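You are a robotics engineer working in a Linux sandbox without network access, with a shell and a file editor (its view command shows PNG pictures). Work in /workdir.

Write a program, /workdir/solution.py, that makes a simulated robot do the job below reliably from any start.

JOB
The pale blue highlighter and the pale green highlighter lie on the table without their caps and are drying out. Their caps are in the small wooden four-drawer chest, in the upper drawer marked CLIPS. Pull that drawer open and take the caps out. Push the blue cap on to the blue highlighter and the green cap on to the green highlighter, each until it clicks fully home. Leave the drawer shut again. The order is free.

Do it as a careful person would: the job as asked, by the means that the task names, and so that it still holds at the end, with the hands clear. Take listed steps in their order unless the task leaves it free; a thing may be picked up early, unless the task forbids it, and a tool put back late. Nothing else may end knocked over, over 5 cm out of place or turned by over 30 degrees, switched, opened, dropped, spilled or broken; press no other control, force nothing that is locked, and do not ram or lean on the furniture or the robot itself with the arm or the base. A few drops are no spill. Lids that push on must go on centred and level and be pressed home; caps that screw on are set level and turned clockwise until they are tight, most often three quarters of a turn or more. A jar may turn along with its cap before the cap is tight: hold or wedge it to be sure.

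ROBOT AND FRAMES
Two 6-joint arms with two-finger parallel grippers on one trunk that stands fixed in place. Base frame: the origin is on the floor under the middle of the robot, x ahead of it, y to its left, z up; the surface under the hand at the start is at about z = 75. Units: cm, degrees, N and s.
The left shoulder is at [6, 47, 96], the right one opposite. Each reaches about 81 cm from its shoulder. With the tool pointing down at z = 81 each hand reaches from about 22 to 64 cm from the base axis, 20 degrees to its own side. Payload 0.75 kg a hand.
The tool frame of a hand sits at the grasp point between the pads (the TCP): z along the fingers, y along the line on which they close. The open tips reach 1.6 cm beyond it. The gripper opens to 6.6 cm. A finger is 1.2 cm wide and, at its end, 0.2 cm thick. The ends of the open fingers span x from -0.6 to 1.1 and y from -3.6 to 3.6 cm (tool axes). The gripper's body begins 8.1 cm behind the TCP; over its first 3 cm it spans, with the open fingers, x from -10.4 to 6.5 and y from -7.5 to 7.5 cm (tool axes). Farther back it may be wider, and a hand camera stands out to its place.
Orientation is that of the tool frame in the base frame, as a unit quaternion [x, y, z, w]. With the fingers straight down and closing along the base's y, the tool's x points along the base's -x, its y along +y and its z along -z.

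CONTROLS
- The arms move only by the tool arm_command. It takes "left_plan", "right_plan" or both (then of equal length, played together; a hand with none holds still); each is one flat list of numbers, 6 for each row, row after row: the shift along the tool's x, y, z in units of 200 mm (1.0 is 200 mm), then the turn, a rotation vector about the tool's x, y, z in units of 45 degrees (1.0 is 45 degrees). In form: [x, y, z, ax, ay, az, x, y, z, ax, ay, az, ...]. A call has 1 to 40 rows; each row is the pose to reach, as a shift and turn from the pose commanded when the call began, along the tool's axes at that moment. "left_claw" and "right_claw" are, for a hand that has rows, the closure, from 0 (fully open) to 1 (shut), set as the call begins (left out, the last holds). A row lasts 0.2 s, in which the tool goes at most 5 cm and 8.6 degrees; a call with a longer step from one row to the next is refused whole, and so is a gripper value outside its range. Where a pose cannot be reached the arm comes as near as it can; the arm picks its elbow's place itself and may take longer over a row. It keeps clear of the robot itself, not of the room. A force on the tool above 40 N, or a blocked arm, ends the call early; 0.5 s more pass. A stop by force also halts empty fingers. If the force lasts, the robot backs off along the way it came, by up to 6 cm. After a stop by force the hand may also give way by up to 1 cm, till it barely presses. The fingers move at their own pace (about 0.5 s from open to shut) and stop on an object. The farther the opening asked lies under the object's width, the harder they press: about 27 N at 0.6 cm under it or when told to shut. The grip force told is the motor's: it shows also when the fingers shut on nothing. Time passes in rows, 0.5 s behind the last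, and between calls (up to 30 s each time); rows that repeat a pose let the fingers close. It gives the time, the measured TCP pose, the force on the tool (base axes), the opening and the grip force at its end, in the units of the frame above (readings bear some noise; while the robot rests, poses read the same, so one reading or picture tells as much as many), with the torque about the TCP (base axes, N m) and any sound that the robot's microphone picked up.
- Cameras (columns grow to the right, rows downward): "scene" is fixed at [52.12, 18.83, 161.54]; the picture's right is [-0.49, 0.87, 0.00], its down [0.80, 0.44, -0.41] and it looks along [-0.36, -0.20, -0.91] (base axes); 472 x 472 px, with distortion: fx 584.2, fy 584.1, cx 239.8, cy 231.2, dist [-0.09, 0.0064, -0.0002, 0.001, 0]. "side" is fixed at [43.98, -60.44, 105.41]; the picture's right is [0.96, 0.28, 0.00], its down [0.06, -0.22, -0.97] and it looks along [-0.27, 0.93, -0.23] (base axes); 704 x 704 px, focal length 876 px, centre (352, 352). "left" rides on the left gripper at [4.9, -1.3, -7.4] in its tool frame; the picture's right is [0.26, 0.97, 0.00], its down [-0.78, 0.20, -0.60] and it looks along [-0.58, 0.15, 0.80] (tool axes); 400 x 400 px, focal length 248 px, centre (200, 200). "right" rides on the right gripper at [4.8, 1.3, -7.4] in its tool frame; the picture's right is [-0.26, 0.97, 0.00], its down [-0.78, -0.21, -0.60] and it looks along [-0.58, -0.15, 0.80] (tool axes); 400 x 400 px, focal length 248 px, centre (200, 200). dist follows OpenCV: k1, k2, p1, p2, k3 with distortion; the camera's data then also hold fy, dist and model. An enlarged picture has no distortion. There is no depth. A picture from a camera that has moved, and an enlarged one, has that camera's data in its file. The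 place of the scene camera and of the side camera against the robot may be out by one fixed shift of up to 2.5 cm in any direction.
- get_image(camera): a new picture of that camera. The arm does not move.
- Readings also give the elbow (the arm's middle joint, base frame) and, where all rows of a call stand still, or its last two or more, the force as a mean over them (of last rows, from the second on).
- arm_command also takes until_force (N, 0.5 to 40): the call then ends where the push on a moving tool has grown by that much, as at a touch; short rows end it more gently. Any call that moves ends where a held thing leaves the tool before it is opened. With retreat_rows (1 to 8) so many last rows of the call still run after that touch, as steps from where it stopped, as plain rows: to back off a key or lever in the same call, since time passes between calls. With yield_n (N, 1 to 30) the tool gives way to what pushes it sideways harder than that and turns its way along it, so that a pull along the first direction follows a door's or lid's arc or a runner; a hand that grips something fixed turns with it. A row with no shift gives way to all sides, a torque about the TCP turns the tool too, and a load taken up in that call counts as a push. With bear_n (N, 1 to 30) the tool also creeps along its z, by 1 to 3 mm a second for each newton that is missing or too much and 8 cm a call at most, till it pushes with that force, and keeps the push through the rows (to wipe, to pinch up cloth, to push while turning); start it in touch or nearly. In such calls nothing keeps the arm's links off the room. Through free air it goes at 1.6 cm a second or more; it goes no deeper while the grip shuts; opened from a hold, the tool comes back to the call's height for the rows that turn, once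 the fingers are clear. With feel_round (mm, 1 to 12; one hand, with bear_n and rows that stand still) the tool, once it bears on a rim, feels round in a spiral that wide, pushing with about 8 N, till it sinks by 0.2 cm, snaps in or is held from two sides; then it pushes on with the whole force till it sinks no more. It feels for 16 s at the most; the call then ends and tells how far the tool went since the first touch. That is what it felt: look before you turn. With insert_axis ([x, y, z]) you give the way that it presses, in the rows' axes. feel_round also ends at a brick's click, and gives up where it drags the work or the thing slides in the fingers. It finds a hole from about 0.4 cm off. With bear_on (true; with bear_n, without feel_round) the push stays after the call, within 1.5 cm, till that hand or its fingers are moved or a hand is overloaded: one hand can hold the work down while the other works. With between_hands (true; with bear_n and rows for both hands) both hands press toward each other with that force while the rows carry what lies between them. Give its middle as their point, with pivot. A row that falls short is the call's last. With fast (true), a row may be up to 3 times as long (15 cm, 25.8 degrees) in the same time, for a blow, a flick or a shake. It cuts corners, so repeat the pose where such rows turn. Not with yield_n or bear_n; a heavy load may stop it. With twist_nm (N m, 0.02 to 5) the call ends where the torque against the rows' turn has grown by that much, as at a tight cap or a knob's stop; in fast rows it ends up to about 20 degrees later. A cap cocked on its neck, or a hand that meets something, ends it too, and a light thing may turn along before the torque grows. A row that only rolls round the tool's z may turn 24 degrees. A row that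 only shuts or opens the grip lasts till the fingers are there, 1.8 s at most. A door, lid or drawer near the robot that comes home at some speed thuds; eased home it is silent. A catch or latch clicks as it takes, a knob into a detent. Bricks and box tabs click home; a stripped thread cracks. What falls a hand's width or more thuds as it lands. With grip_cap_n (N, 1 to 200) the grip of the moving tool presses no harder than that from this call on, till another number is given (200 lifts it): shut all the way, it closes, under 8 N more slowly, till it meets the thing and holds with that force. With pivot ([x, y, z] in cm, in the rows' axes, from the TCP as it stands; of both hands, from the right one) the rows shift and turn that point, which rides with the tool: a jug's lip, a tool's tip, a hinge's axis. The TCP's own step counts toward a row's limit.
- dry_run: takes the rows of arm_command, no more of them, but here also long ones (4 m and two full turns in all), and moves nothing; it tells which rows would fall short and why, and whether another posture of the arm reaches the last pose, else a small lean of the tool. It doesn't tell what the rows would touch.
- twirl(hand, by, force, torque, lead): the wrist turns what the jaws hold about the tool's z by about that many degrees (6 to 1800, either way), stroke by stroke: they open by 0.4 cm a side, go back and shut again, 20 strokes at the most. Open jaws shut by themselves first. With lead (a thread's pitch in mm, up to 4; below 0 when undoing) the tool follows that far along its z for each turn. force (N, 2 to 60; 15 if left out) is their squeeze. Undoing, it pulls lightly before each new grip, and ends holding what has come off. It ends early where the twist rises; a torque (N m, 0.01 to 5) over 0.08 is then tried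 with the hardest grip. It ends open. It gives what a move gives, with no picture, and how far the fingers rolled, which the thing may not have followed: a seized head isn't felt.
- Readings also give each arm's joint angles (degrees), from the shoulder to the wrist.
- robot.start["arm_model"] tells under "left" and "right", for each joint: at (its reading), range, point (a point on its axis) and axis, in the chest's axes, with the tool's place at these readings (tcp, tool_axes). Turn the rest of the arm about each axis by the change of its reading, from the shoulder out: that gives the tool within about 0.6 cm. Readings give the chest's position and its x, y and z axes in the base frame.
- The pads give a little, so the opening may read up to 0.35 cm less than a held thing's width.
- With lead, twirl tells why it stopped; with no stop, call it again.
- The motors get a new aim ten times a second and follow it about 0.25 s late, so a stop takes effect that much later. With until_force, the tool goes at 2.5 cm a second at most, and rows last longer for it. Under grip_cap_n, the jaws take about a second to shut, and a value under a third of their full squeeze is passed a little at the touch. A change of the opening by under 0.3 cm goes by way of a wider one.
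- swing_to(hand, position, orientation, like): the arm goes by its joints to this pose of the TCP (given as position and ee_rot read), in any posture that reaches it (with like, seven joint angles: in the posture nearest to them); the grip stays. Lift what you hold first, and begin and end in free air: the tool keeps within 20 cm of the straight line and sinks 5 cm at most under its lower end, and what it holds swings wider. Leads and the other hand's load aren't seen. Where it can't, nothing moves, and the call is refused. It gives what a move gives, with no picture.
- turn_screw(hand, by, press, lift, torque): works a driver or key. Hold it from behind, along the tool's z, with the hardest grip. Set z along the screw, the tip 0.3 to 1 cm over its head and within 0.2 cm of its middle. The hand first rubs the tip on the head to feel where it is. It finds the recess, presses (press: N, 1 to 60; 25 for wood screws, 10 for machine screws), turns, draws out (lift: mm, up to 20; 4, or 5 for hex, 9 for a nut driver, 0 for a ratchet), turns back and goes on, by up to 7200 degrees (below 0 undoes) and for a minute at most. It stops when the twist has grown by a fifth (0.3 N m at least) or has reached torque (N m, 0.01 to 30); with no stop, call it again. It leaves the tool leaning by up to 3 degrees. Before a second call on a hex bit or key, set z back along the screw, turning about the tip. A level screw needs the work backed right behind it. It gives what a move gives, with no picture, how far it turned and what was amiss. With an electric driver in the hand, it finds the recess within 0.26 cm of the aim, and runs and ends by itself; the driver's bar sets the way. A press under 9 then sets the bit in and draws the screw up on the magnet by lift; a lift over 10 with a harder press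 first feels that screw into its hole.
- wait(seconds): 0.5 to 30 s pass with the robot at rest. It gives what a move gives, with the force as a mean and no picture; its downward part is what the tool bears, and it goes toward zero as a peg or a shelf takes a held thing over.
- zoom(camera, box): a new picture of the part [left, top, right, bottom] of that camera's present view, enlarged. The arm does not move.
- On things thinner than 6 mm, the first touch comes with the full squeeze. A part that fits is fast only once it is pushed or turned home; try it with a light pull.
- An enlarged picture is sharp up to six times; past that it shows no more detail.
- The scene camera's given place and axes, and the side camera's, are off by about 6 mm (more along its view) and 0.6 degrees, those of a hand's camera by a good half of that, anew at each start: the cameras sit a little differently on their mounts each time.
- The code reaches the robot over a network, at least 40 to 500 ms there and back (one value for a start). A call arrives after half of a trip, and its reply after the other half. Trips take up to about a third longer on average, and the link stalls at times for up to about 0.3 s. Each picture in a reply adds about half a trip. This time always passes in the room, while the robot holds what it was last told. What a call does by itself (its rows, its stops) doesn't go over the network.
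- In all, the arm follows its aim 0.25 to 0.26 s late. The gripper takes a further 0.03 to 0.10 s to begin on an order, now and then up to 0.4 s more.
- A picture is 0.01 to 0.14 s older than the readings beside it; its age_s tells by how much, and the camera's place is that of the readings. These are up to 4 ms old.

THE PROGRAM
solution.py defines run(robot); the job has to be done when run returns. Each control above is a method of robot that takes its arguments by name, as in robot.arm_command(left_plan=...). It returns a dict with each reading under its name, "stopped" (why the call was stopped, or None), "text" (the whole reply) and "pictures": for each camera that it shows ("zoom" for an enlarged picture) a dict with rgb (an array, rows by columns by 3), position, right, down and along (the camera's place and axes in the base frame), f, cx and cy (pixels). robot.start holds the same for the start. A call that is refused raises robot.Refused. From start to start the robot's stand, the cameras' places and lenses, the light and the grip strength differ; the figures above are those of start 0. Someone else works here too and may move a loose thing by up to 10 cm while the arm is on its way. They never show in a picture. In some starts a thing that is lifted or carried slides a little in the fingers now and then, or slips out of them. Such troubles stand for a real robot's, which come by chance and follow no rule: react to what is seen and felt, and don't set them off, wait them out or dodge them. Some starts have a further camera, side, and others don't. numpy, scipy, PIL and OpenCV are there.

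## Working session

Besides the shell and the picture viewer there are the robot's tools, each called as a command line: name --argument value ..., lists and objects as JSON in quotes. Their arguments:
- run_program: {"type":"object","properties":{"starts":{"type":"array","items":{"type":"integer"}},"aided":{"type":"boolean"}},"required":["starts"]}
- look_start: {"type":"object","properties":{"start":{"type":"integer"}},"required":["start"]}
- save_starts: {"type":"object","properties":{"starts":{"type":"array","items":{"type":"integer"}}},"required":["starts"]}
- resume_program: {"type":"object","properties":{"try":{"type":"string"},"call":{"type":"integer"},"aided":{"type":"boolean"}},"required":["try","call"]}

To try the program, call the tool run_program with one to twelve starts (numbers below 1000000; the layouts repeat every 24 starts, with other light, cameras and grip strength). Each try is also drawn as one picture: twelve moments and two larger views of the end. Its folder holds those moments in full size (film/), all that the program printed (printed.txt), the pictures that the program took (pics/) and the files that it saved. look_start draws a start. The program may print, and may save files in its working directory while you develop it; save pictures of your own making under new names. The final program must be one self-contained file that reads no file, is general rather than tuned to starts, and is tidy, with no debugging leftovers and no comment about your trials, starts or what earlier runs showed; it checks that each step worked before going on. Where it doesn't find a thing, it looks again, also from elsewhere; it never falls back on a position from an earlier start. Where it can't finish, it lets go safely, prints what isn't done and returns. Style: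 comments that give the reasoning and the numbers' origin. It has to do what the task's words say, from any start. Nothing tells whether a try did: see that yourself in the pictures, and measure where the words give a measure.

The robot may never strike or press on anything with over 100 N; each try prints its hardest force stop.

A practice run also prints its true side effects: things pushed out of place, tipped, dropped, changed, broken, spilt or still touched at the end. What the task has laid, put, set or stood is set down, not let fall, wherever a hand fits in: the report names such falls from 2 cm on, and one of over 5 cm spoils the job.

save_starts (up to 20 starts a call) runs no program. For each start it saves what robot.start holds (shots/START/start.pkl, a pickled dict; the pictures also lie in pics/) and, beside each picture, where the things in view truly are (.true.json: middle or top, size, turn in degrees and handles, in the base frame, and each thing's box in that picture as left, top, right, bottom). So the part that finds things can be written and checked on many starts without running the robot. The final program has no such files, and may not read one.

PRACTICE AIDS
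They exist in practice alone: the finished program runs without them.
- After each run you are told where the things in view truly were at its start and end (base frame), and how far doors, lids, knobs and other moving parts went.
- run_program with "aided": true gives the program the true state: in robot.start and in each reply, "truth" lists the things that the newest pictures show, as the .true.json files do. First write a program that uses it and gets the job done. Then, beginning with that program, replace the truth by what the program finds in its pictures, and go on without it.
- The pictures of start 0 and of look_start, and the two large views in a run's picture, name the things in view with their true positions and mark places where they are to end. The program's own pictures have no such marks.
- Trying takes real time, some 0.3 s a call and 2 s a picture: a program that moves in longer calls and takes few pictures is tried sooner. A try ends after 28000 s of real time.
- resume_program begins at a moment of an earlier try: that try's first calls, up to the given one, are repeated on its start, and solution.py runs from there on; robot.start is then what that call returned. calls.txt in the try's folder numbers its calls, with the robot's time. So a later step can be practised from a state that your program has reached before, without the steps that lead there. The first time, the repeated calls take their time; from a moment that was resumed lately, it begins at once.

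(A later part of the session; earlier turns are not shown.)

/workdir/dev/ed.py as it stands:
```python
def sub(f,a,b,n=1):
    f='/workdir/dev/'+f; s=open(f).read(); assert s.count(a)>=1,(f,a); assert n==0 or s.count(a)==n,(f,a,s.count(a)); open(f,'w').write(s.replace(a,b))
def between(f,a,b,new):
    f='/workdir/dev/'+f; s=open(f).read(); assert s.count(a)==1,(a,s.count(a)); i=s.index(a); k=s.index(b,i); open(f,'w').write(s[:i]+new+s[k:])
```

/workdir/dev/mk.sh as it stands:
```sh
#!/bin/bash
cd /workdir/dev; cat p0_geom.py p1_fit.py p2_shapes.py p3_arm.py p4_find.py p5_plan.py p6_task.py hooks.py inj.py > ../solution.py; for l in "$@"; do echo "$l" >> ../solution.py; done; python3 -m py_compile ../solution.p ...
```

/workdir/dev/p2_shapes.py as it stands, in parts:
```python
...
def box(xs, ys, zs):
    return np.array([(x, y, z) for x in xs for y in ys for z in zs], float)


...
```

```bash
cd /workdir/dev; cat p5_plan.py; sed -n 1,330p p6_task.py
```

```text
# ---------------------------------------------------------------- room for the hands

BODY = box((-10.4, 6.5), (-7.5, 7.5), (-11.1, -8.1))  # the gripper's body, as the robot's data give it
CAMERA = box((3, 7), (-3, 3), (-9.4, -5.6))
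WRIST = box((-4.5, 4.5), (-4.5, 4.5), (-26, -11))


def hand_points(opening):
    """Points all over a hand, in the tool frame; close together on the fingers, which go into tight places."""
    points = [box(*np.linspace(part.min(0), part.max(0), count).T) for part, count in ((BODY, 6), (CAMERA, 3), (WRIST, 4))]
    for part in fingers(opening):
        for solid in part:
            levels = solid.reshape(-1, 4, 3)
            rings = np.concatenate([np.linspace(a, b, 8) for a, b in zip(levels, levels[1:])])
            points += [rings.reshape(-1, 3), (rings[:, 1] + rings[:, 3]) / 2]
    return np.vstack(points)


def room(tools, points, obstacles):
    """The least distance of points that ride with any of these poses from obstacles, given as (frame, box)."""
    points, least = np.vstack([carry(tool, points) for tool in tools]), np.inf
    for frame, solid in obstacles:
        local = carry(inverse(frame), points)
        beyond = np.maximum(solid.min(0) - local, local - solid.max(0))
        least = min(least, (np.linalg.norm(np.maximum(beyond, 0), axis=1) + np.minimum(beyond.max(1), 0)).min())
    return least


def hand_boxes(tool):
    return [(tool, part) for part in (BODY, CAMERA, WRIST, box((-2.2, 2.2), (-3.5, 3.5), (-8.1, -2.5)), box((-1, 1.5), (-2, 2), (-2.5, 1.6)))]


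def furniture(chest, column, out):
    """The chest with what stands on it, its drawer, and the robot's own stand."""
    drawer = chest @ pose((-out, column, 0))
    return ([(pose(), box((-50, 16.5), (-100, 100), (0, 87))), (chest, box((-2, 0), (-7, 7), (2.5, 4)))]
            + [(chest, part) for part in (CHEST, box((2, 15), (-12.5, 12.5), (0, 17.5)), box((4.3, 15), (-12.5, 12.5), (0, 21)))]
            + [(drawer, part) for part in (FRONT, box((-2, 0), (-0.75, 0.75), (9.7, 11.3)), box((0, 12), (-5.5, 5.5), (7.4, 7.6)),
                                           box((0, 12), (-5.5, -5.1), (7.8, 13.5)), box((0, 12), (5.1, 5.5), (7.8, 13.5)))])


def table(height):
    return pose(), box((-100, 200), (-200, 200), (0, height))


def tips_at(point, axes):
    return pose(point - axes @ TIP, axes)


def vantage(arm, target, distance, axes):
    """The pose from which the camera sees the target at that distance, just over the gap between the fingers."""
    camera = arm.mount[:3, 3]
    return pose(target - axes @ (camera + distance * unit(TIP + X - camera)), axes)


def upright(frame):
    return abs(frame[2, 2]) > 0.7


def spread_over(shape):
    return box(*np.linspace(np.vstack(shape).min(0), np.vstack(shape).max(0), 5).T)


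def grips(thing, for_joining, side):
    """Ways to take a thing, each as the hand's pose, the width between the pads, and how good it is in itself."""
    frame = thing.frame
    if upright(frame):
        for spin, lean, roll in box(range(0, 360, 90), (20, 15, 25), (0, -6, 6, -10, 10, -14, 14, -18, 18)):
            axes = frame[:3, :3] @ turn(X * 180 * (frame[2, 2] > 0)) @ turn(Z * spin)
            # Held a little off its middle, a cap close to a wall leaves the fingers more room. So does a roll, but
            # then the pads swing the cap's foot over the floor as they shut.
            tool = tips_at(thing.middle + 0.15 * axes[:, 0], axes @ turn(X * roll) @ turn(-Y * lean))
            yield tool, THIN if spin % 180 else WIDE, 0.2 * tool[1, 0] - 0.2 * (spin % 180 > 0) - 0.02 * abs(roll) - 0.004 * abs(lean - 20), (spin, lean, roll)
        return
    # For the joining, the end that is to meet the other hand goes to the camera's side of the fingers, where it can
    # be seen, and the hand leans away from it, so that the two cameras stay apart.
    if not for_joining:
        point, spins, leans = thing.middle, (0, 180) + (90, 270) * (thing.shape is CAP), (0, 15, -15, 30, -30)
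    elif side == "left":
        point, spins, leans = carry(frame, Z * 2.4), (180,), (31,)
    else:
        point, spins, leans = carry(frame, Z * (0.7 if thing.shape is CAP else -1.6)), (0,), (30, 20)
    for spin, lean, roll in box(spins, leans, (0, -10, 10, -20, 20)):
        axes = turn(Z * (heading(frame[:3, 2]) + spin)) @ turn(X * roll) @ turn(-Y * lean) @ np.diag([1.0, -1.0, -1.0])
        worth = -0.01 * abs(roll) - 0.004 * abs(lean - leans[0]) - 0.3 * (spin % 180 > 0)
        yield tips_at(point - Z * 0.3, axes), CAP_LENGTH if spin % 180 == 90 else WIDE, worth, (spin, lean, roll)


def way_up(tool):
    """The way on which a hand comes and leaves: leaning as it does itself, and so clear of a wall beyond its tips."""
    across = unit(tool[:3, 0] * (1, 1, 0))
    return unit(Z - 0.7 * (tool[:3, 2] @ across) * across)


def squared(frame):
    """A thing's frame in the tool's, once the shut pads have centred it and turned its flats parallel to them."""
    normals = np.array([frame[:3, :3] @ turn(Z * facet)[:, 0] for facet in FACETS] + [frame[:3, 2]])
    across = normals[np.abs(normals[:, 1]).argmax()]
    across = across * np.sign(across[1])
    middle = carry(frame, Z * carry(inverse(frame), TIP)[2])
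    return pose(middle * (1, 0, 1), turn(unit(np.cross(across, Y) + 1e-9) * angle(across, Y))) @ pose(-middle) @ frame


# ---------------------------------------------------------------- the job

COLOURS = ("blue", "green")
OPEN = TRAVEL - 0.7  # with the drawer out by less, the chest leaves no room for a finger behind the caps
END_GRIP = tips_at(Z * 2.3, turn(X * 180) @ turn(-Y * 20))  # on a cap, a centimetre short of the other hand's fingers


class Job:
    """The left hand works the drawer and holds the caps; the right hand holds the pens."""

    def __init__(self, robot):
        self.robot, self.team = robot, []
        self.team += [Arm(robot, side, self.team) for side in ("left", "right")]
        self.left, self.right = self.team
        self.chest, self.column, self.out = None, -COLUMN, 0.0
        self.views = []  # poses of the left hand, newest first, each with where the chest was read from there
        self.divide = {"left": -0.07, "right": -0.07}  # the tint between green and blue, for each hand's camera
        self.held = {}  # for each hand that holds something: its shape, and its frame in the tool frame
        self.ready = set()  # the hands whose last grip was one for the joining
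        self.origins = {}  # for each hand: how what it holds lay before
        self.bridge, self.twist = pose(), np.eye(3)
        self.colour = None  # the one being worked on
        self.homes = {}  # for each colour: where the pen is to lie in the end, with its cap ending where its nib did
        self.strays = {}  # for each colour whose cap has been disturbed: where on the table it was last, or None
        self.pens = {}  # for each colour whose pen is on the table: how it was last seen
        self.others = []  # what else was on the table at the last look
        self.capped = set()
        self.setbacks, self.chance = 0, np.random.default_rng(1)

    # ------------------------------------------------------------ getting about

    def other(self, arm):
        return self.team[arm is self.left]

    def obstacles(self):
        return furniture(self.chest, self.column, self.out) if self.chest is not None else []

    @property
    def drawer(self):
        return self.chest @ pose((-self.out, self.column, 0))

    def on_table(self, x, y, height=0):
        return carry(self.chest, (x, y, 0)) * (1, 1, 0) + Z * (TABLE + height)

    def holding(self, arm):
        """The frame of what the hand holds, as that arm reads it."""
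        return arm.tool @ self.held[arm][1]

    def whim(self):
        """A little chance for the choice among near equals, so that what has failed is not just done over again."""
        return min(self.setbacks, 3) * self.chance.random()

    def check_hands(self):
        lost = [arm for arm in self.held if arm.opening < 0.7]
        for arm in lost:
            if self.held.pop(arm)[0] is CAP:
                x, y, _ = carry(inverse(self.drawer), arm.tool[:3, 3])
                self.strays[self.colour] = None if x > -1 and abs(y) < 7 else arm.tool[:3, 3] * (1, 1, 0) + Z * TABLE
        if lost:
            raise Trouble(f"it slipped out of the {lost[0].side} hand")

    def travel(self, arm, goal, opening=None):
        """Goes to the goal, over the top if the straight way passes anything more closely than its ends do."""
        points = hand_points(max(arm.opening, opening or 0))
        if arm in self.held:
            points = np.vstack([points, carry(self.held[arm][1], np.vstack(self.held[arm][0]))])
        obstacles = self.obstacles() + [table(TABLE)] + hand_boxes(self.other(arm).tool)
        needed = min(3.0, room([arm.tool, goal], points, obstacles) - 0.3)
        ways = []
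        for height in min(arm.tool[2, 3], goal[2, 3]) + np.array([0, 4, 8, 12, 16, 20]):
            stops = [arm.tool] + [moved(end, Z * (height - end[2, 3])) if end[2, 3] < height else end for end in (arm.tool, goal)] + [goal]
            legs = arm.legs(stops[1:])
            if legs:
                free = room(sum(legs, []), points, obstacles)
                # Turning far, the hand's body swings wide; so the way across must then be well clear.
                swing = room(legs[1], points, self.obstacles()) if np.linalg.norm(difference(goal, arm.tool)[3:]) > 40 else np.inf
                ways.append((min(free - needed, swing - 3), free, stops))
                if ways[-1][0] > 0:
                    break
        _, free, stops = max(ways, key=lambda way: way[0], default=(0, -np.inf, None))
        dbg("   travel", arm.side, round(needed, 1), [round(way[1], 1) for way in ways])
        if free < min(needed, 0):
            raise Trouble(f"there is no free way for the {arm.side} arm")
        for stop in [stop for before, stop in zip(stops, stops[1:]) if stop is not before]:
            stopped = arm.move(stop, 2.5, opening, True)["stopped"]
            self.check_hands()
            if stopped:
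                raise Trouble(f"the {arm.side} arm was stopped on its way")
            opening = None

    def park(self, arm):
        """Takes the arm off the part of the table where the pens lie, if it is there."""
        side = carry(inverse(self.chest), arm.tool[:3, 3])[1]
        if side < -8 if arm is self.left else side > -44:
            x, y, z = (-8, -3, 24) if arm is self.left else (-4, -50, 18)
            self.travel(arm, pose(self.on_table(x, y, z), hand_axes(-90, 0)))

    def calibrate(self, arm, places):
        """Learns the camera's place on the hand. The dark fingers need something lighter behind them for that."""
        views = []
        for place in places:
            self.travel(arm, place, 3.0)
            arm.grip(3.0)
            views.append((arm.look(), arm.opening))
            arm.grip(arm.FULL)
            views.append((arm.look(), arm.opening))
            if arm.learn_mount(views):
                return
        raise Trouble(f"the {arm.side} camera does not show its fingers clearly")

    # ------------------------------------------------------------ the drawer

    def see_chest(self, play=0.02):
        """Updates the chest's place from a new picture, and tells whether it was near where it was expected."""
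        picture, tool = self.left.look(), self.left.tool
        _, chest = min(self.views, key=lambda view: np.linalg.norm(difference(view[0], tool) / (1, 1, 1, 5, 5, 5)) // 3, default=(None, self.chest))
        fit = best_of(chest_fits(picture, chest, self.column, self.out, play), 0.9)
        dbg("chest", difference(fit.frames[-1], pose()), round(fit.out, 2), round(fit.overall, 2))
        if fit.overall > 0.7:
            self.chest, self.out = fit.frames[-1], fit.out
            self.views.insert(0, (tool, self.chest))
        return fit.overall > 0.7

    def lose_chest(self):
        self.left.move(self.left.tool @ pose(-Z * 4))
        self.views = []
        raise Trouble("the chest is not where it was")

    def spot(self, place):
        """Looks for the chest from that place, and tells whether it shows."""
        self.travel(self.left, place, self.left.FULL)
        chest = spot_chest(self.left.look())
        if chest is not None:
            self.chest, self.views = chest, []
        return chest is not None

    def look_from_above(self, play, lean=10, distance=22):
        """Brings the left camera over the open drawer, and tells whether the chest shows from there."""
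        axes = turn(Z * heading(self.chest[:3, 0])) @ turn(-Y * lean) @ hand_axes(-90, 0)
        self.travel(self.left, vantage(self.left, carry(self.drawer, (6, 0, 11)), distance, axes), self.left.FULL)
        return self.see_chest(play)

    def find_chest(self):
        # An open drawer spoils the pattern of the front; but then the chest is known, and cannot have gone far.
        if self.out > 1 and any(self.look_from_above(2.0, *view) for view in ((10, 26), (25, 28), (0, 30))):
            return
        for x, y, yaw in ((24, 16, 0), (24, 2, -10), (24, 32, 15), (34, 16, 0), (28, -4, -25)):
            if (self.spot(pose((x, y, 105), hand_axes(yaw, 28)))
                    and self.spot(pose(self.on_table(-12.6, -1, 27), hand_axes(heading(self.chest[:3, 0]), 32)))
                    and self.see_chest(2.0 if self.out > 1 else 0.02)):
                if self.out > 1:  # its label was read before it was opened
                    return
                labels = [self.chest @ pose((0, column, LABEL_Z)) for column in (-COLUMN, COLUMN)]
                likeness = [word_likeness(self.left.look(carry(label, LABEL * 1.4)), label, "CLIPS") for label in labels]
                dbg("CLIPS", np.array(likeness))
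                if max(likeness) > max(min(likeness) + 0.1, 0.55):
                    self.column = (-COLUMN, COLUMN)[np.argmax(likeness)]
                    return
            self.views = []
        raise Trouble("no chest with an upper drawer marked CLIPS was found")

    def slide_drawer(self, goal):
        """Takes the knob, slides the drawer till it is out by so much, and lets go."""
        left = self.left

        def at_knob(back):  # leaning, so that the fingers, which widen toward the hand, stay off the drawer's front
            return self.drawer @ tips_at((-1.25, 0, KNOB_Z - 0.6), hand_axes(0, 30)) @ pose(-Z * back)

        self.put_back(left)
        if not self.views:
            self.find_chest()
        if self.right.tool[1, 3] > self.on_table(0, -20)[1]:
            self.park(self.right)
        self.travel(left, at_knob(9), 4.5)
        for back, play in ((5, 0.5), (2, 0.1), (0, 0.02)):
            if not self.see_chest(play):
                self.lose_chest()
            left.move(at_knob(back), 1.0)
        if self.see_chest() and np.linalg.norm((at_knob(0) - left.tool)[:3, 3]) > 0.2:
            left.move(at_knob(0))
        left.grip(0)
        if not 0.8 < left.opening < 1.8:  # the knob's head is 1.5 across, and the pads give
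            left.grip(4.5)
            left.move(at_knob(9))
            raise Trouble("the fingers missed the knob")
        way, begin = -unit(self.chest[:3, 0] * (1, 1, 0)), left.tool
        near, beyond = (goal, goal) if goal else (1.0, -0.4)  # it is eased home; the soft arm gives way by 0.4 cm
        if goal or self.out > near:
            left.move(moved(begin, way * (near - self.out)), 0.6)  # 3 cm a second leaves the caps standing
        left.push(way * (beyond - self.out - (left.tool - begin)[:3, 3] @ way), 0.2 if goal else 0.08)
        self.out = float(np.clip(self.out + (left.tool - begin)[:3, 3] @ way, 0, TRAVEL))
        dbg("slid", difference(left.tool, begin), left.opening)
        left.grip(4.5)
        left.move(left.tool @ pose(-Z * 7))
        if not self.see_chest(play=1.0) or abs(self.out - goal) > (1.0 if goal else 0.3):
            raise Trouble("the drawer has not gone all the way")

    def open_drawer(self):
        if not self.views:
            self.find_chest()
        if self.out < OPEN:
            self.slide_drawer(TRAVEL)

    # ------------------------------------------------------------ finding pens and caps

    def sort(self, arm, things):
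        """Names things of one kind by their colours. Two side by side set the divide, whatever the camera's cast."""
        things = sorted((thing for thing in things if np.isfinite(thing.tint)), key=lambda thing: -thing.seen * thing.share ** 4)[:2]
        if len(things) == 2 and abs(things[0].tint - things[1].tint) > 0.08:
            self.divide[arm.side] = (things[0].tint + things[1].tint) / 2
        return {COLOURS[int(thing.tint < self.divide[arm.side])]: thing for thing in reversed(things)}

    def look_in_drawer(self):
        left = self.left
        for _ in range(2):  # a hand may have pushed it in a little
            self.open_drawer()
            if not self.look_from_above(0.6):
                self.lose_chest()
            if self.out > OPEN:
                break
        caps = in_drawer(left.look(carry(self.drawer, TRAY)), self.drawer)
        for cap in caps: show(cap.fit, "cap"); dbg("cap", carry(inverse(self.drawer), cap.middle), cap.frame[:3, 2], round(cap.share, 2), round(cap.tint, 2))
        return left, caps

    def looker(self, place):
        return self.left if carry(inverse(self.chest), place)[1] > -14 else self.right

    def overlook(self, arm, place):
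        """A pose from which the camera looks down on the place as steeply as the arm's reach allows; or None."""
        poses = (vantage(arm, place, 33, hand_axes(-90, lean)) for lean in (-25, -10, 5))
        return next(filter(arm.reaches, poses), None)

    def survey(self, arm, place):
        """What lies on the table round that place."""
        overlook = self.overlook(arm, place)
        if overlook is None:
            return []
        self.park(self.other(arm))
        self.travel(arm, overlook, None if arm in self.held else arm.FULL)
        load = [carry(self.holding(arm), solid) for solid in self.held[arm][0]] if arm in self.held else []
        things = on_table(arm.look().without(load))
        for pen in things: show(pen.fit, "pen"); dbg("table", arm.side, len(pen.shape), pen.shape is CAP, pen.middle, pen.frame[:3, 2], round(pen.share, 2), pen.seen, round(pen.tint, 2))
        self.pens.update(self.sort(arm, [thing for thing in things if thing.shape is not CAP and thing.share > 0.9]))
        return things

    def look_at_table(self, place):
        arm = self.looker(place)
        self.put_back(arm)
        if arm is self.left and self.out > 1:
            self.slide_drawer(0)  # it hides that part of the table
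        return arm, self.survey(arm, place)

    def examine(self, arm, cap):
        """The cap turned as an enlarged picture shows it, or None. Only its facets tell how it is turned and which
        end is which; its place is better known from what it rests on."""
        sight = CloseSight(arm.look(cap.middle + box(*[(-2.3, 2.3)] * 3)), CAP)
        ways = box((0,), range(0, 180, 20), (0,)) if upright(cap.frame) else box((0, 180), FACETS, (0,))
        tried = []
        for flip, spin, _ in ways:
            axes = cap.frame[:3, :3] @ turn(X * flip) @ turn(Z * spin)
            guesses = [pose(cap.middle, turn(Z * yaw) @ axes) @ pose(-middle_of(CAP))
                       for yaw in ((-7, 0, 7) if upright(cap.frame) else range(-40, 41, 5))]
            guess = sight.sweep(guesses, toward(sight.picture, cap.middle), (0.35, 0.35, 1.5), (0.07, 0.07, 0.75))[0]
            tried.append(Seen(sight, guess, [1, 1, 1, 1.5, 1.5, 5], 0.15))
        # A fit that has moved far has taken a shadow for part of the cap. In doubt, it lies the way that is easy to take.
        best = max(tried, key=lambda thing: thing.share - 0.03 * np.linalg.norm(thing.middle - cap.middle) + 0.02 * thing.frame[1, 2])
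        show(best.fit, "examine"); dbg("examine", best.middle - cap.middle, best.frame[:3, 2], round(heading((inverse(self.chest) @ best.frame)[:3, 0])), np.array([thing.share for thing in tried]))
        return Thing(CAP, moved(best.frame, cap.middle - best.middle), cap.tint) if best.share > (0.55 if cap.high else 0.7) else None

    def find(self, shape):
        """The thing of that shape in the present colour, and what else lies near it."""
        # The first view takes in all the bare table beside the chest; the others show what the fingers hid, and beyond.
        places = [self.on_table(x, y) for x, y in ((-0.5, -23), (-8, -17), (-8, -30), (6, -26), (-3, -40), (-3, -54), (-9, -6), (-9, 6), (-9, 18))]
        last = self.strays.get(self.colour) if shape is CAP else carry(self.homes[self.colour], Z * -3) if shape is CAPPED else None
        if last is not None:  # the left hand has the poorer view, and must shut the drawer first
            places.sort(key=lambda place: np.linalg.norm(place - last) + 8 * (self.looker(place) is self.left))
        if shape is CAP:
            places.insert(0 if last is None else 4, None)  # the drawer
        for place in places:
            arm, things = self.look_in_drawer() if place is None else self.look_at_table(place)
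            least = 0.85 if shape is CAP and place is not None else 0.8  # many a small patch on the table nearly fits a cap
            found = self.sort(arm, [thing for thing in things if thing.shape is shape and thing.share > least]).get(self.colour)
            others = [thing for thing in things if thing is not found]
            if place is not None:
                self.others = others
            if found and shape is CAP:
                if place is not None:
                    self.strays[self.colour] = found.middle
                found = self.examine(arm, found)
            if found:
                return found, others
        raise Trouble(f"the {self.colour} {'cap' if shape is CAP else 'highlighter'} was not found")

    # ------------------------------------------------------------ taking up and setting down

    def choose_grip(self, arm, thing, others, for_joining, bound_for=None):
        """The hand's pose in the thing's frame, and the opening, that leave the most room on the way down; or None."""
        obstacles = self.obstacles() + [other.bounds for other in others]
        obstacles.append(table(carry(thing.frame, np.vstack(thing.shape))[:, 2].min() - 0.65))  # the soft arm may brush it
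        options = []
        for tool, width, worth, what in grips(thing, for_joining, arm.side):
            for opening in width + np.array([1.9, 1.4, 0.9]):
                free = room([moved(tool, way_up(tool) * up) for up in (0, 1.5, 3, 6)], hand_points(opening), obstacles)
                if free > 0.05:
                    options.append((worth + min(free, 0.5) + 0.12 * (opening - width) + 0.05 * self.whim(), tool, width, opening, (what, round(free, 2))))
                if free > 0.5:
                    break
        for _, tool, width, opening, what in sorted(options, key=lambda option: -option[0])[:80]:
            closing = np.vstack([hand_points(gap) for gap in np.arange(width, opening, 0.4)])  # no wall may be caught
            there = tool if bound_for is None else moved(tool, (bound_for - thing.frame)[:3, 3], Z * (heading(bound_for[:3, 2]) - heading(thing.frame[:3, 2])))
            # The chest's place comes from the left arm, and the two arms' readings differ by up to 3 cm.
            clear = arm is self.left or room([tool], spread_over([BODY]), self.obstacles()) > 3
            if (clear and room([tool], closing, obstacles) > 0 and arm.reaches(tool, 0.2) and arm.reaches(there, 0.2)
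                    and arm.reaches(moved(tool, way_up(tool) * 9))):
                dbg("grip", arm.side, what, opening)
                return inverse(thing.frame) @ tool, opening
        return None

    def taking(self, thing, others):
        """The hand and the grip with which the thing can be taken for the joining; or None."""
        for arm in [self.left] * (thing.shape is CAP) + [self.right] * (not upright(thing.frame)):
            grip = self.choose_grip(arm, thing, others, True)
            if grip:
                return arm, grip
        return None

    def fetch(self, shape):
        """Takes up a pen or a cap in the grip that the joining needs."""
```

```bash
cd /workdir/dev; sed -n 329,600p p6_task.py
```

```text
    def fetch(self, shape):
        """Takes up a pen or a cap in the grip that the joining needs."""
        for _ in range(4):
            thing, others = self.find(shape)
            taking = self.taking(thing, others)
            if taking:
                break
            self.rearrange(thing, others)
        else:
            raise Trouble("it cannot be taken in the right grip")
        arm, grip = taking
        self.pick(arm, thing, others, *grip)
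        self.see_held(arm, not upright(thing.frame))
        if (self.held[arm][1][0, 2] > 0) != (arm is self.right):
            raise Trouble("it was taken up the wrong way round")
        self.ready.add(arm)

    def neighbours(self, thing):
        """What lies on the table besides that thing: what the last look showed, and pens that it may have missed."""
        return self.others + [pen for colour, pen in self.pens.items() if colour != self.colour or thing.shape is CAP]

    def is_free(self, place):
        """Whether a thing put there is clear of the others, which were seen from afar and may be misread by 3 cm."""
        return room([place.frame], spread_over(place.shape), [other.bounds for other in self.neighbours(place)]) > 3

    def free_places(self, arm, thing, grip):
        """Free places on the table to which the arm can bring the thing, turning it about the vertical only."""
        homes = [Thing(CAPPED, home) for colour, home in self.homes.items() if colour != self.colour or thing.shape is CAP]
        obstacles = self.obstacles() + [home.bounds for home in homes]
        height = thing.middle[2] - carry(thing.frame, np.vstack(thing.shape))[:, 2].min()
        # The table is bare beside the chest and before it, where its edge is 16 cm away.
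        spots = box((-11, -8.5, -5, -2.5, 0, 3, 6, 9), range(-42, 22, 3), range(0, 360, 30))
        turned = [0 if upright(thing.frame) else angle(turn(Z * yaw) @ thing.frame[:3, 2], Y) for yaw in spots[:, 2]]
        far = np.linalg.norm(spots[:, :2] - carry(inverse(self.chest), thing.middle)[:2], axis=1)
        for x, y, yaw in spots[np.argsort(0.3 * far + 0.03 * np.array(turned) + 0.2 * np.abs(spots[:, 0]))]:
            place = Thing(thing.shape, pose(self.on_table(x, y, height), turn(Z * yaw)) @ pose(-thing.middle) @ thing.frame)
            if (self.is_free(place) and room([place.frame], spread_over(thing.shape), obstacles) > 2.5
                    and room([place.frame @ grip], hand_points(4), obstacles) > 1 and arm.reaches(place.frame @ grip, 0.2)):
                yield place

    def rearrange(self, thing, others):
        """Moves a thing that has come to lie awkwardly to where it can be taken for the joining, with whichever hand can
        do so. If there is no such place within reach, it goes to any other, which may allow a better grip."""
        moves = []
        for helper in (self.right, self.left) if not thing.high else (self.left, self.right):
            grip = self.choose_grip(helper, thing, others, False)
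            moves += [(helper, grip, place) for place in islice(self.free_places(helper, thing, grip[0]), 150)] if grip else []
        move = next((move for move in moves if self.taking(move[2], self.neighbours(thing))), None)
        if not move and self.out > 1 and not thing.high:
            return self.slide_drawer(0)
        if not moves:
            raise Trouble("there is no room for the fingers")
        helper, grip, place = move or moves[self.chance.integers(len(moves))]
        dbg("station", helper.side, carry(inverse(self.chest), place.middle), place.frame[:3, 2], bool(move), len(moves))
        self.pick(helper, thing, others, *grip)
        self.put_down(helper, place.frame @ grip[0] @ self.held[helper][1])

    def track(self, arm, thing, slack, hidden):
        """The thing found anew within slack of where it was; or None."""
        picture = arm.look(carry(thing.frame, np.vstack(thing.shape))[:, None] + box(*[(-slack - 0.5, slack + 0.5)] * 3)).without(hidden)
        sight = CloseSight(picture, CAP) if thing.shape is CAP else Sight(picture, thing.shape, brightness, 0.02)
        guess = sight.sweep(swung(thing, (-4, 0, 4)), toward(picture, thing.middle), [slack] * 3, (0.08, 0.08, 0.3))[0]
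        thing = Seen(sight, guess, [1, 1, 1, 2, 2, 4] if thing.shape is CAP else [1, 1, 1, 3, 3, 0.1], 0.3)
        show(thing.fit, "track"); dbg("track", thing.middle, round(thing.share, 2), thing.seen, round(thing.tint, 2))
        return thing if thing.share > (0.55 if thing.shape is CAP else 0.8) else None

    def misreading(self, arm, thing):
        """How far a thing on the table lies from where the arm read it from farther off: 6 degrees make 4 cm there."""
        sight = Sight(arm.look(), thing.shape, brightness, 0.02)
        shifts, axes, tried = grid((6, 6, 0), (0.25, 0.25, 1)), toward(sight.picture, thing.middle), []
        for shift in rivals(shifts, sight.scores(thing.frame, shifts @ axes.T, 0.5), 8):
            near = Thing(thing.shape, moved(thing.frame, axes @ shift))
            guess = sight.sweep(swung(near, range(-9, 10, 3)), toward(sight.picture, near.middle), (1.2, 1.2, 2), (0.12, 0.12, 0.5))[0]
            tried.append(Seen(sight, guess, [1, 1, 1, 5, 3, 3], 0.4))
        dbg("realign", [(found.middle - thing.middle, round(found.share, 2), found.seen, round(found.tint - thing.tint, 2)) for found in tried])
        tried = [found for found in tried if found.share > 0.75 and abs(found.tint - thing.tint) < 0.15]  # the colours are 0.25 apart
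        if not tried:
            raise Trouble("it no longer lies as it was seen")
        return max(tried, key=lambda found: found.seen * (found.share - 0.6)).middle - thing.middle

    def close_on(self, arm, thing, hidden, grip, opening, way, slack):
        """Comes at the thing from that way, looking again at every stage, and grips it. Only the hand's place follows
        what is seen: turned, it would lose the room that was planned for it, and the pads square the thing anyway."""
        first = thing
        try:
            for distance, slack in ((5, slack), (2.5, 1.2), (0, 0.6), (0, 0.6), (0, 0.4), (None, 0.4)):
                thing = self.track(arm, thing, slack, [solid + thing.middle - first.middle for solid in hidden])
                if thing is None:
                    raise Trouble("it is no longer where it was seen")
                point = carry(inverse(first.frame), carry(first.frame @ grip, TIP))
                goal = moved(first.frame @ grip, carry(thing.frame, point) - carry(first.frame, point))
                dbg("   miss", difference(thing.frame @ grip, arm.tool))
                if distance is None or np.linalg.norm(carry(goal, TIP) - carry(arm.tool, TIP)) < 0.22:
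                    break
                stopped = arm.move(moved(goal, way * distance), 1.0, opening)["stopped"]
                self.check_hands()
                if stopped or (arm.tool - goal)[:3, 3] @ way > distance + 0.8:
                    raise Trouble("something is in the fingers' way")
            arm.grip(0)
            dbg("shut", arm.opening)
            if not 0.9 < arm.opening < (WIDE if opening < CAP_LENGTH else CAP_LENGTH) + 0.02:
                arm.grip(opening)
                raise Trouble("the fingers missed it")
        except Trouble:
            arm.move(moved(arm.tool, way * 8))
            raise
        self.held[arm] = thing.shape, squared(inverse(arm.tool) @ thing.frame)

    def pick(self, arm, thing, others, grip, opening):
        self.put_back(arm)
        self.ready.discard(arm)
        if not thing.high or arm is self.right:
            self.park(self.other(arm))
        way = way_up(thing.frame @ grip)
        self.travel(arm, moved(thing.frame @ grip, way * 9), max(opening, 4.5))
        if not thing.high:
            shift = self.misreading(arm, thing)
            thing, *others = (Thing(each.shape, moved(each.frame, shift)) for each in [thing] + others)
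        self.close_on(arm, thing, [carry(other.frame, other.shape[0]) for other in others], grip, opening, way, 2 if thing.high else 1.2)
        self.origins[arm] = self.holding(arm)
        if thing.shape is not CAP:
            self.pens.pop(self.colour, None)
        if thing.shape is PEN:
            self.homes.setdefault(self.colour, self.origins[arm] @ pose(Z * (NOSE - CAP_LENGTH)))
        arm.move(moved(arm.tool, way * 7 if thing.high else Z * 3), 1.0)
        self.check_hands()

    def put_down(self, arm, place):
        """Lowers what the hand holds at the place, given as the thing's own frame, till it rests, and lets go."""
        self.park(self.other(arm))
        self.travel(arm, moved(place @ inverse(self.held[arm][1]), Z * 3.5))
        self.see_held(arm)
        arm.move(moved(place @ inverse(self.held[arm][1]), Z * 2), 0.8)
        top = arm.tool[2, 3]
        for depth in np.arange(0.6, 5, 0.6):  # the arm gives 1 cm to 5 N, so the touch shows as a lag, and is light
            before = arm.tool[2, 3]
            arm.push(-Z * 0.6, 0.3)
            self.check_hands()
            if depth > 1.5 and top - arm.tool[2, 3] < depth - 0.5 and before - arm.tool[2, 3] < 0.35:
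                break
        dbg("put", depth, difference(self.holding(arm), place))
        arm.push(Z * 0.5)
        shape, _ = self.held.pop(arm)
        if shape is CAP:
            self.strays[self.colour] = place[:3, 3]
        else:
            self.pens[self.colour] = Thing(shape, place)
        arm.grip(arm.opening + 1.5)
        arm.move(moved(arm.tool, Z * 9))

    def put_back(self, arm):
        """Frees the hand: a pen goes where it lay, unless a cap has fallen there; a cap goes to a free place."""
        if arm in self.held:
            shape, frame = self.held[arm]
            place = Thing(shape, self.origins[arm])
            if shape is PEN and self.colour in self.strays:
                self.others = self.survey(arm, place.middle - Y * 12)  # so that the place shows beyond the nib
            if shape is CAP or not self.is_free(place):
                place = next(self.free_places(arm, place, inverse(frame)), place)
            self.put_down(arm, place.frame)

    def see_held(self, arm, fresh=False):
        """Finds how the thing sits in the fingers now: it may have slid or pivoted between the pads."""
        shape, frame = self.held[arm]
        picture = arm.look(carry(self.holding(arm), box((-2, 2), (-1.5, 1.5), (-4, CAP_LENGTH + 1))))
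        self.check_hands()
        sight, starts = CloseSight(picture, shape), [frame]
        if fresh:  # on which facet it lay, and which end of a cap is which, show better from here than from afar
            starts += [squared(frame @ pose(axes=turn(Z * roll))) for roll in (45, 90, 135)]
            starts += [start @ end_for_end(CAP) for start in starts if shape is CAP]
        guesses = [(0, frame, self.holding(arm))]
        for start in starts:
            pivoted = [arm.tool @ pose(TIP, turn(Y * pitch)) @ pose(-TIP) @ start for pitch in range(-18, 19, 3)]
            guesses.append((0.03 if start is frame else 0.06, start, sight.sweep(pivoted, arm.tool[:3, :3], (1.3, 0.08, 1.3), (0.08, 0.08, 0.08))[0]))
        fits = [(doubt, start, Fit([sight], lambda x, guess=guess: [nudged(guess, x)], [0.3, 0.1, 0.3, 2, 5, 2], (6, 4, 3, 3)))
                for doubt, start, guess in guesses]
        _, start, fit = max(fits, key=lambda entry: entry[2].overall - entry[0])
        show(fit, "held"); dbg("held", arm.side, difference(inverse(arm.tool) @ fit.frames[0], frame), np.array([entry[2].overall for entry in fits]), fit.seen)
        if fit.overall > 0.6:
            self.held[arm] = shape, inverse(arm.tool) @ fit.frames[0]
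            self.origins[arm] = self.origins[arm] @ inverse(frame) @ start

    # ------------------------------------------------------------ bringing the hands together

    def plan_meeting(self, cap):
        """The frame for what the right hand holds, and the turn about it of a cap that sits so in the left hand.

        Both cameras are to look down on the joint, so that it shows lit and against the bare table; and it is to be
        as low, and as far from the table's edge, as room and reach allow.
        """
        pen = self.held[self.right][1]
        obstacles, points = self.obstacles() + [table(TABLE)], hand_points(WIDE)
        spins = [180 - heading(carry(inverse(frame), arm.mount[:3, 3] * (1, 0, 1))) for arm, frame in ((self.right, pen), (self.left, cap))]
        half_turns = round((spins[1] - spins[0]) / 180)  # the cap fits both ways round
        spin, twist = (sum(spins) - 180 * half_turns) / 2, turn(Z * 180 * half_turns)
        options = []
        for x, y, height in box((-1, -4, -7, -10), (-22, -25, -28, -31), (11, 13, 15, 17, 20, 23)):
            place = self.on_table(x, y, height)
            for yaw, rise, _ in box((-20, -10, 0, 10), (5, 15, 25, 35), (0,)):
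                frame = pose(place, turn(Z * (90 + yaw)) @ turn(Y * (90 - rise)) @ turn(Z * spin))
                tools = [frame @ inverse(pen)] + [frame @ pose(Z * gap, twist) @ inverse(cap) for gap in (2, 6)]
                views = [place - carry(tool, arm.mount[:3, 3]) for arm, tool in zip((self.right, self.left), tools)]
                behind = [place + view * height / max(-view[2], 1) for view in views]
                apart = min(4, room([pose()], behind, [other.bounds for other in self.others]))
                options.append((height - apart + 0.6 * abs(x + 2) + 0.05 * (abs(yaw) + abs(rise - 20)) + 2 * self.whim(), frame, tools, (x, y, height, yaw, rise, apart)))
        for _, frame, (right, *lefts), what in sorted(options, key=lambda option: option[0]):
            if (room(lefts + [right], points, obstacles) > 2.5 and room(lefts, points, hand_boxes(right)) > 0
                    and self.right.reaches(right, 0.5) and self.left.reaches(lefts[0], 1) and self.left.reaches(lefts[1], 0.5)):
                dbg("meet", np.array(what))
                return frame, twist
        raise Trouble("the hands cannot be brought together")

    def meet(self, cap, opening=None):
        """Brings the left hand, in which a cap sits or is to sit so, to 7 cm before what the right hand holds."""
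        left, right = self.team
        frame, self.twist = self.plan_meeting(cap)
        if room([left.tool], hand_points(left.opening), hand_boxes(frame @ inverse(self.held[right][1]))) < 3:
            self.park(left)
        self.travel(right, frame @ inverse(self.held[right][1]))
        self.travel(left, moved(self.holding(right) @ pose(Z * 7, self.twist), Z * 4) @ inverse(cap), opening)
        for arm in self.team:
            if arm in self.held:
                self.see_held(arm)
        self.greet()

    def fingers_of(self, arm, bridge):
        return [carry(bridge @ arm.tool, solid) for part in fingers(arm.opening) for solid in part]

    def greet(self):
        """Finds what the right hand holds in the left camera, and so the bridge: what turns the right arm's readings
        into the left's. It is seen nearly end on, so the fingers round it help to tell how far off it is."""
        left, right = self.team
        shape, frame = self.held[right][0], self.holding(right)
        picture = left.look(carry(frame, box((-4, 4), (-4, 4), (-6, NOSE + 2))))
        if left in self.held:
            picture = picture.without([carry(self.holding(left), CAP[0])])
        ends, roots = ([carry(inverse(self.held[right][1]), solid) for solid in part] for part in fingers(right.opening))
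        sight = CloseSight(picture, shape + ends)
        shifts, axes = grid((4, 4, 3), (0.2, 0.2, 1.5)), toward(picture, frame[:3, 3])

        def fits():
            for shift in rivals(shifts, sight.scores(frame, shifts @ axes.T, 0.2), 3):
                place = moved(frame, axes @ shift)
                view = toward(picture, place[:3, 3])
                place = moved(place, view[:, 2] * ((frame - place)[:3, 3] @ view[:, 2]))
                # Each arm's readings may be turned by 6 degrees from the truth.
                for rough in sight.sweep(leant(place, (12, 12, 8), 4), view, (0.45, 0.45, 4), (0.11, 0.11, 1))[:4]:
                    guess = sight.sweep(leant(rough, (2, 2, 2), 2), view, (0.16, 0.16, 1), (0.08, 0.08, 0.5))[0]
                    near = CloseSight(picture.without([carry(guess, root) for root in roots]), shape + ends)
                    yield Fit([near], lambda x, guess=guess: [nudged(guess, x)], [0.5, 0.5, 0.5, 3, 3, 3], (6, 4, 3, 3))

        fit = best_of(fits(), 0.72)
        show(fit, "greet"); dbg("greet", difference(fit.frames[0], frame), fit.share, fit.seen)
        if fit.share[0] < 0.5:
            raise Trouble("the left camera does not find what the right hand holds")
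        self.bridge = fit.frames[0] @ inverse(frame)

    def take_cap(self, gap):
        """The left hand takes a cap, as if it stood, that the right hand holds or that hangs on its pen at that gap."""
        cap = Thing(CAP, self.bridge @ self.holding(self.right) @ pose(Z * gap, self.twist))
        grip = moved(END_GRIP, Z * 0.15 * self.whim())
        self.close_on(self.left, cap, self.fingers_of(self.right, self.bridge), grip, 3.4, cap.frame[:3, 2], 1.5)
        self.ready.add(self.left)
        return cap.frame[:3, 2]

    def hand_over(self):
        """Passes a cap that lay on its side from the right hand to the left."""
        left, right = self.team
        self.meet(inverse(END_GRIP), 3.4)
        axis = self.take_cap(0)
        self.origins[left] = pose(self.origins[right][:3, 3])
        del self.held[right]
```

```bash
cd /workdir/dev; sed -n 600,830p p6_task.py; cat t41.py; cat s.sh d.sh
```

```text
        del self.held[right]
        right.grip(3.0)
        left.move(moved(left.tool, axis * 6), 1.0)
        self.check_hands()

    # ------------------------------------------------------------ putting the cap on

    def see_joint(self, slack, again=True):
        """Fits pen and cap in both cameras at once; returns the cap's frame in the pen's."""
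        left, right = self.team
        left.rest()
        self.check_hands()
        pen, cap, bridge = self.holding(right), self.holding(left), self.bridge
        sights = []
        for arm, other, pen_here, cap_here, across in ((right, left, pen, inverse(bridge) @ cap, inverse(bridge)), (left, right, bridge @ pen, cap, bridge)):
            picture = arm.look(np.vstack([carry(pen_here, box((-1.5, 1.5), (-1.5, 1.5), (-4,))), carry(cap_here, box((-1, 1), (-1, 1), (CAP_LENGTH + 0.5,)))]))
            picture = picture.without(self.fingers_of(other, across))
            sights += [CloseSight(picture.without([carry(cap_here, CAP[0])]), PEN),
                       CloseSight(picture.without([carry(pen_here, solid) for solid in PEN[2:]]), CAP)]
        nib = pen @ pose(Z * NOSE)

        def sweep(rough, lean, reach, step):
            """Bridges near the rough one, best first, turned about the nib and shifted."""
            shifts = grid([reach] * 3, [step] * 3)
            tried = [rough @ guess @ inverse(nib) for guess in leant(nib, [lean] * 3, lean or 1)]
            scores = np.array([sights[1].scores(inverse(one) @ cap, -shifts @ one[:3, :3], step) + sights[2].scores(one @ pen, shifts, step)
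                               for one in tried])
            return [pose(shifts[scores[k].argmax()]) @ tried[k] for k in np.argsort(-scores.max(1))]

        def fitted(start):
            def place(x):
                new_pen, new_cap, new_bridge = nudged(pen, x[:6]), nudged(cap, x[6:12]), start @ nudged(pen, x[12:]) @ inverse(pen)
                return [new_pen, inverse(new_bridge) @ new_cap, new_bridge @ new_pen, new_cap]

            return Fit(sights, place, [0.1, 0.05, 0.1, 1, 1, 1] * 2 + [0.3] * 3 + [min(4 * slack ** 1.5, 3)] * 3, (7, 5, 4, 3, 3))

        def fits():
            yield fitted(sweep(bridge, 0, slack, max(slack / 14, 0.04))[0])
            for rough in sweep(bridge, 6, slack, 0.17)[:6]:  # seen end on, the pen has told little of how it leans
                yield fitted(sweep(rough, 2.5, 0.25, 0.08)[0])

        fit = best_of(fits(), 0.8)
        if fit.share[[0, 3]].min() < 0.62 and again:  # one of them has slid in its fingers
            show(fit, "joint"); dbg("TROUBLE slid?", fit.share)
            for arm in self.team:
                self.see_held(arm)
            return self.see_joint(max(slack, 1.0), False)
        if fit.share.min() < 0.4:
            show(fit, "joint"); dbg("TROUBLE lost", fit.share)
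            raise Trouble("the cameras have lost sight of pen or cap")
        pen, _, pen_from_left, cap = fit.frames
        self.bridge = pen_from_left @ inverse(pen)
        self.held = {right: (PEN, inverse(right.tool) @ pen), left: (CAP, inverse(left.tool) @ cap)}
        joint = inverse(pen_from_left) @ cap
        show(fit, "joint"); dbg("joint", difference(joint, pose(axes=self.twist)), fit.share, fit.seen, "s", difference(self.bridge @ pen, bridge @ pen), true_joint())
        return joint

    def cap_at(self, gap, shift=(0, 0, 0)):
        """The left hand's pose for the cap to be in line with the pen, that far from its shoulder."""
        return moved(self.bridge @ self.holding(self.right) @ pose(Z * gap, self.twist), shift) @ inverse(self.held[self.left][1])

    def insert(self):
        """Brings the nib into the cap's mouth. The hole leaves it 0.3 cm of play the thin way and 0.2 the wide way."""
        # The right camera sees the cap only from near by; while the bridge is rough, it is safer under the nib.
        axis = (self.bridge @ self.holding(self.right))[:3, 2]
        self.left.move(self.cap_at(3.9, 1.3 * unit(axis * axis[2] - Z)), 1.0)
        self.see_joint(1.7)
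        gap, slack = 3.3, 0.7
        for _ in range(16):
            for step in (NOSE + 0.1, NOSE - 0.2, gap) if gap < NOSE else (gap,):
                self.left.move(self.cap_at(step), 0.4)
                self.check_hands()
            x, y, z = self.see_joint(slack)[:3, 3]
            if z < NOSE - 0.4 and abs(x) < 0.4 and abs(y) < 0.4:
                return
            slack = 0.5
            if gap < NOSE:  # the nib has met the rim
                gap = NOSE + 0.7
            else:
                gap = NOSE - 0.7 if z < NOSE + 0.7 and abs(x) < 0.17 and abs(y) < 0.13 else NOSE + 0.4
        raise Trouble("the nib does not go into the cap")

    def press_home(self):
        """Both arms lean toward each other, so that the joint stays where it is, harder and harder till it snaps."""
        left, right = self.team
        left.heard = ""
        for gap in (0.7, 0.1):
            left.move(self.cap_at(gap), 0.3)
            self.see_joint(0.5)
        cap, pen, aims = self.holding(left), self.holding(right), (left.aim, right.aim)
        strains = left.strain(-cap[:3, 2], cap[:3, 3]), right.strain(pen[:3, 2], pen[:3, 3])

        def bear(start, end):
            plans = [[moved(aim, *np.split(strain * force, 2)) for force in np.linspace(start, end, 7)[1:]] for aim, strain in zip(aims, strains)]
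            stopped = left.play(plans[0], None, plans[1])["stopped"]
            left.rest()
            self.check_hands()
            if stopped:
                raise Trouble("the push was stopped")

        force = 0
        while not self.clicked():
            if force == 30:  # the robot itself stops at 40 N, and its reading of force is 10 N out
                bear(force, 0)
                raise Trouble("the cap does not click home")
            force += 6
            bear(force - 6, force)
        dbg("force", force)
        bear(force, force + 3)
        self.see_joint(0.3)
        bear(force + 3, force / 2)  # the cap comes off at a light pull, so some push stays till the fingers are open

    def clicked(self):
        heard = self.left.heard
        return max(heard.rfind("snap"), heard.rfind("click")) > heard.rfind("pop")

    def join(self):
        left, right = self.team
        self.meet(self.held[left][1])
        axis, cap, pen = (self.bridge @ self.holding(right))[:3, 2], self.held[left][1], self.held[right][1]
        try:
            self.insert()
            self.press_home()
        except Trouble:
            engaged = carry(inverse(self.bridge @ right.tool @ pen), carry(left.tool @ cap, Z * 0))[2] < NOSE
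            left.move(moved(left.tool, axis * 7), 1.0, None if left in self.held else 3.4)
            if engaged and right in self.held and left not in self.held:
                self.take_cap(0.8)
                left.move(moved(left.tool, axis * 7), 1.0)
            raise
        del self.held[left]
        left.grip(3.0)
        left.move(left.tool @ pose(-Z * 7))
        if not self.clicked():
            raise Trouble("the cap has come off again")
        self.held[right] = CAPPED, self.held[right][1]
        self.capped.add(self.colour)

    # ------------------------------------------------------------ the whole job

    def prepare(self):
        self.calibrate(self.right, [pose((x, y, 101), hand_axes(0, lean)) for x, y, lean in ((38, -20, 12), (42, -28, 30), (34, -12, 45))])
        self.calibrate(self.left, [pose((x, y, 105), hand_axes(0, lean)) for x, y, lean in ((24, 16, 28), (30, 24, 40), (26, 6, 15))])

    def lay_back(self):
        """Lays the capped pen where it was found, and makes sure that it lies there with its cap on."""
        right, home = self.right, self.homes[self.colour]
        for _ in range(2):
            laid = right in self.held
            if laid:
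                origin = self.origins[right]  # it is to rest on the same facet as there
                place = pose(home[:3, 3], turn(Z * (heading(home[:3, 2]) - heading(origin[:3, 2]))) @ origin[:3, :3])
                if self.out > 1 and room([place @ inverse(self.held[right][1])], hand_points(WIDE), self.obstacles()) < 2:
                    self.slide_drawer(0)
                self.put_down(right, place)
            try:
                pen, others = self.find(CAPPED)
            except Trouble:
                self.capped.remove(self.colour)
                self.strays[self.colour] = home[:3, 3]
                raise
            if pen.frame[:3, 2] @ home[:3, 2] < 0:  # capped, it looks the same both ways, and a fall does not swing it far
                pen = Thing(CAPPED, pen.frame @ end_for_end(CAPPED), pen.tint)
            dbg("laid", pen.middle - carry(home, middle_of(CAPPED)), angle(pen.frame[:3, 2], home[:3, 2]))
            if laid or np.linalg.norm((pen.frame - home)[:2, 3]) < 2 and angle(pen.frame[:3, 2], home[:3, 2]) < 15:
                return
            grip = self.choose_grip(right, pen, others, False, home)
            if not grip:
                return
            self.pick(right, pen, others, *grip)

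    def do_pen(self):
        left, right = self.team
        self.check_hands()
        while self.colour not in self.capped:
            for arm in set(self.held) - self.ready:
                self.put_back(arm)
            if right in self.held and self.held[right][0] is CAP:
                self.hand_over()
            elif right not in self.held and (left in self.held or self.colour not in self.strays):
                self.fetch(PEN)  # first, as a rule: it can wait low over the table, where a fall does no harm
            elif left not in self.held:
                self.fetch(CAP)
            else:
                self.join()
        self.lay_back()

    def free_hands(self):
        for arm in self.team:
            self.put_back(arm)

    def shut_drawer(self):
        if self.out > 0.3 or not self.views:
            self.slide_drawer(0)

    def persist(self, tries, step):
        """Whether the step worked out within so many tries. Each try begins from how things are then."""
        for self.setbacks in range(tries):
            try:
                if self.setbacks:
                    for arm in self.team:
                        arm.relax()
                step()
                return True
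            except Trouble as trouble:
                dbg("TROUBLE", trouble, [t["centre"] + [t["yaw"], t["tilt"]] for t in truth("highlighter") + truth("highlighter cap")])
                print(f"Setback: {trouble}.")
        return False

    def do(self):
        """Does the job, and returns what is left undone."""
        if self.persist(3, self.prepare) and self.persist(4, self.open_drawer):
            for self.colour in COLOURS:
                if not self.persist(10, self.do_pen) and not self.persist(3, self.free_hands):
                    break
        undone = [f"the {colour} highlighter is not capped" for colour in COLOURS if colour not in self.capped]
        if self.held:
            undone.append("no place was found to set down what is held")
        if self.out > 0.3 and not self.persist(4, self.shut_drawer):
            undone.append("the drawer is not shut")
        return undone


def run(robot):
    undone = Job(robot).do()
    print("Not done: " + "; ".join(undone) + "." if undone else "Both caps are on and the drawer is shut.")
# planner only: how a lying cap would be dealt with
from rp import *
import time
G=globals(); j,rb,log=setup(G,sys.argv[1]); rb.seek(90); G['dbg']=lambda *a:None
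j.held={}; j.colour='blue'; j.others=[]; rng=np.random.default_rng(int(sys.argv[2]))
j.pens={c:Thing(PEN,pose(j.on_table(x,-22.5,.6),turn(Z*90)@turn(Y*90))) for c,x in(('blue',-5.5),('green',4.5))}
for arm,p in((j.left,(-8,-3,24)),(j.right,(-4,-50,18))):
    arm.tool=pose(j.on_table(*p),hand_axes(-90,0)); arm.joints=arm.follow(arm.unwinding(arm.first_joints,arm.tool,2.5),arm.first_joints)[-1][0]
def lying(p,yaw): return Thing(CAP,pose(p,turn(Z*yaw)@turn(Y*90))@pose(-middle_of(CAP)))
for k in range(int(sys.argv[3])):
    j.out=11; t=time.time()
    if sys.argv[4]=='drawer':
        p=np.array([rng.uniform(3,9),rng.uniform(-3.2,3.2),8.8]); cap=lying(carry(j.drawer,p),rng.uniform(0,360))
    else:
        p=np.array([rng.uniform(-14,-3),rng.uniform(-20,10),.6]); cap=lying(j.on_table(*p),rng.uniform(0,360)); j.out=0
    msg=[]
    def pick(h,*a): j.held[h]=(CAP,inverse(a[2])); msg.append(h.side)
    def put(h,place): G['cap']=Thing(CAP,place); j.held={}; msg.append(str(carry(inverse(j.chest),cap.middle)[:2].round())); j.out=0 if h is j.left else j.out
    j.pick,j.put_down=pick,put; j.slide_drawer=lambda g: setattr(j,'out',0)
    for n in range(5):
        tk=j.taking(cap,j.neighbours(cap))
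        if tk: msg.append('TAKE '+tk[0].side); break
        try: j.rearrange(cap,j.neighbours(cap))
        except Trouble as e: msg.append('STUCK'); break
    print(p[:2].round(1),*msg,f'{time.time()-t:.0f}s')
#!/bin/bash
# short account of each start of a run
for d in /workdir/runs/$1_*; do echo "== $(basename $d) $(tail -1 $d/calls.txt)"; grep -h "TROUBLE\|STOP\|SOUND\|Error\|laid" $d/dbg.txt | sed 's/  */ /g' | cut -c1-${2:-230}; done
#!/bin/bash
# usage: d.sh run [first line] [last line] [width]
sed -n "${2:-1},${3:-9999}p" /workdir/runs/$1/dbg.txt | sed 's/np.float64//g; s/np.float32//g; s/np.int64//g; s/  */ /g; s/\(TROUBLE[^[]*\)\[\[.*/\1/' | cut -c1-${4:-170}
```

```bash
cd /workdir/dev; python3 - <<'E'
from ed import *
sub('p6_task.py','''        # The table is bare beside the chest and before it, where its edge is 16 cm away.
        spots = box((-11, -8.5, -5, -2.5, 0, 3, 6, 9), range(-42, 22, 3), range(0, 360, 30))
''','''        # The table is bare to the right of the chest and before it, where its edge is 16 cm away.
        spots = box((-11, -8.5, -5, -2.5, 0, 3, 6, 9), range(-42, 22, 3), range(0, 360, 30))
        spots = spots[(spots[:, 0] < -6) | (spots[:, 1] < -14)]
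''')
E
./mk.sh
```

```text
1865 ../solution.py
```

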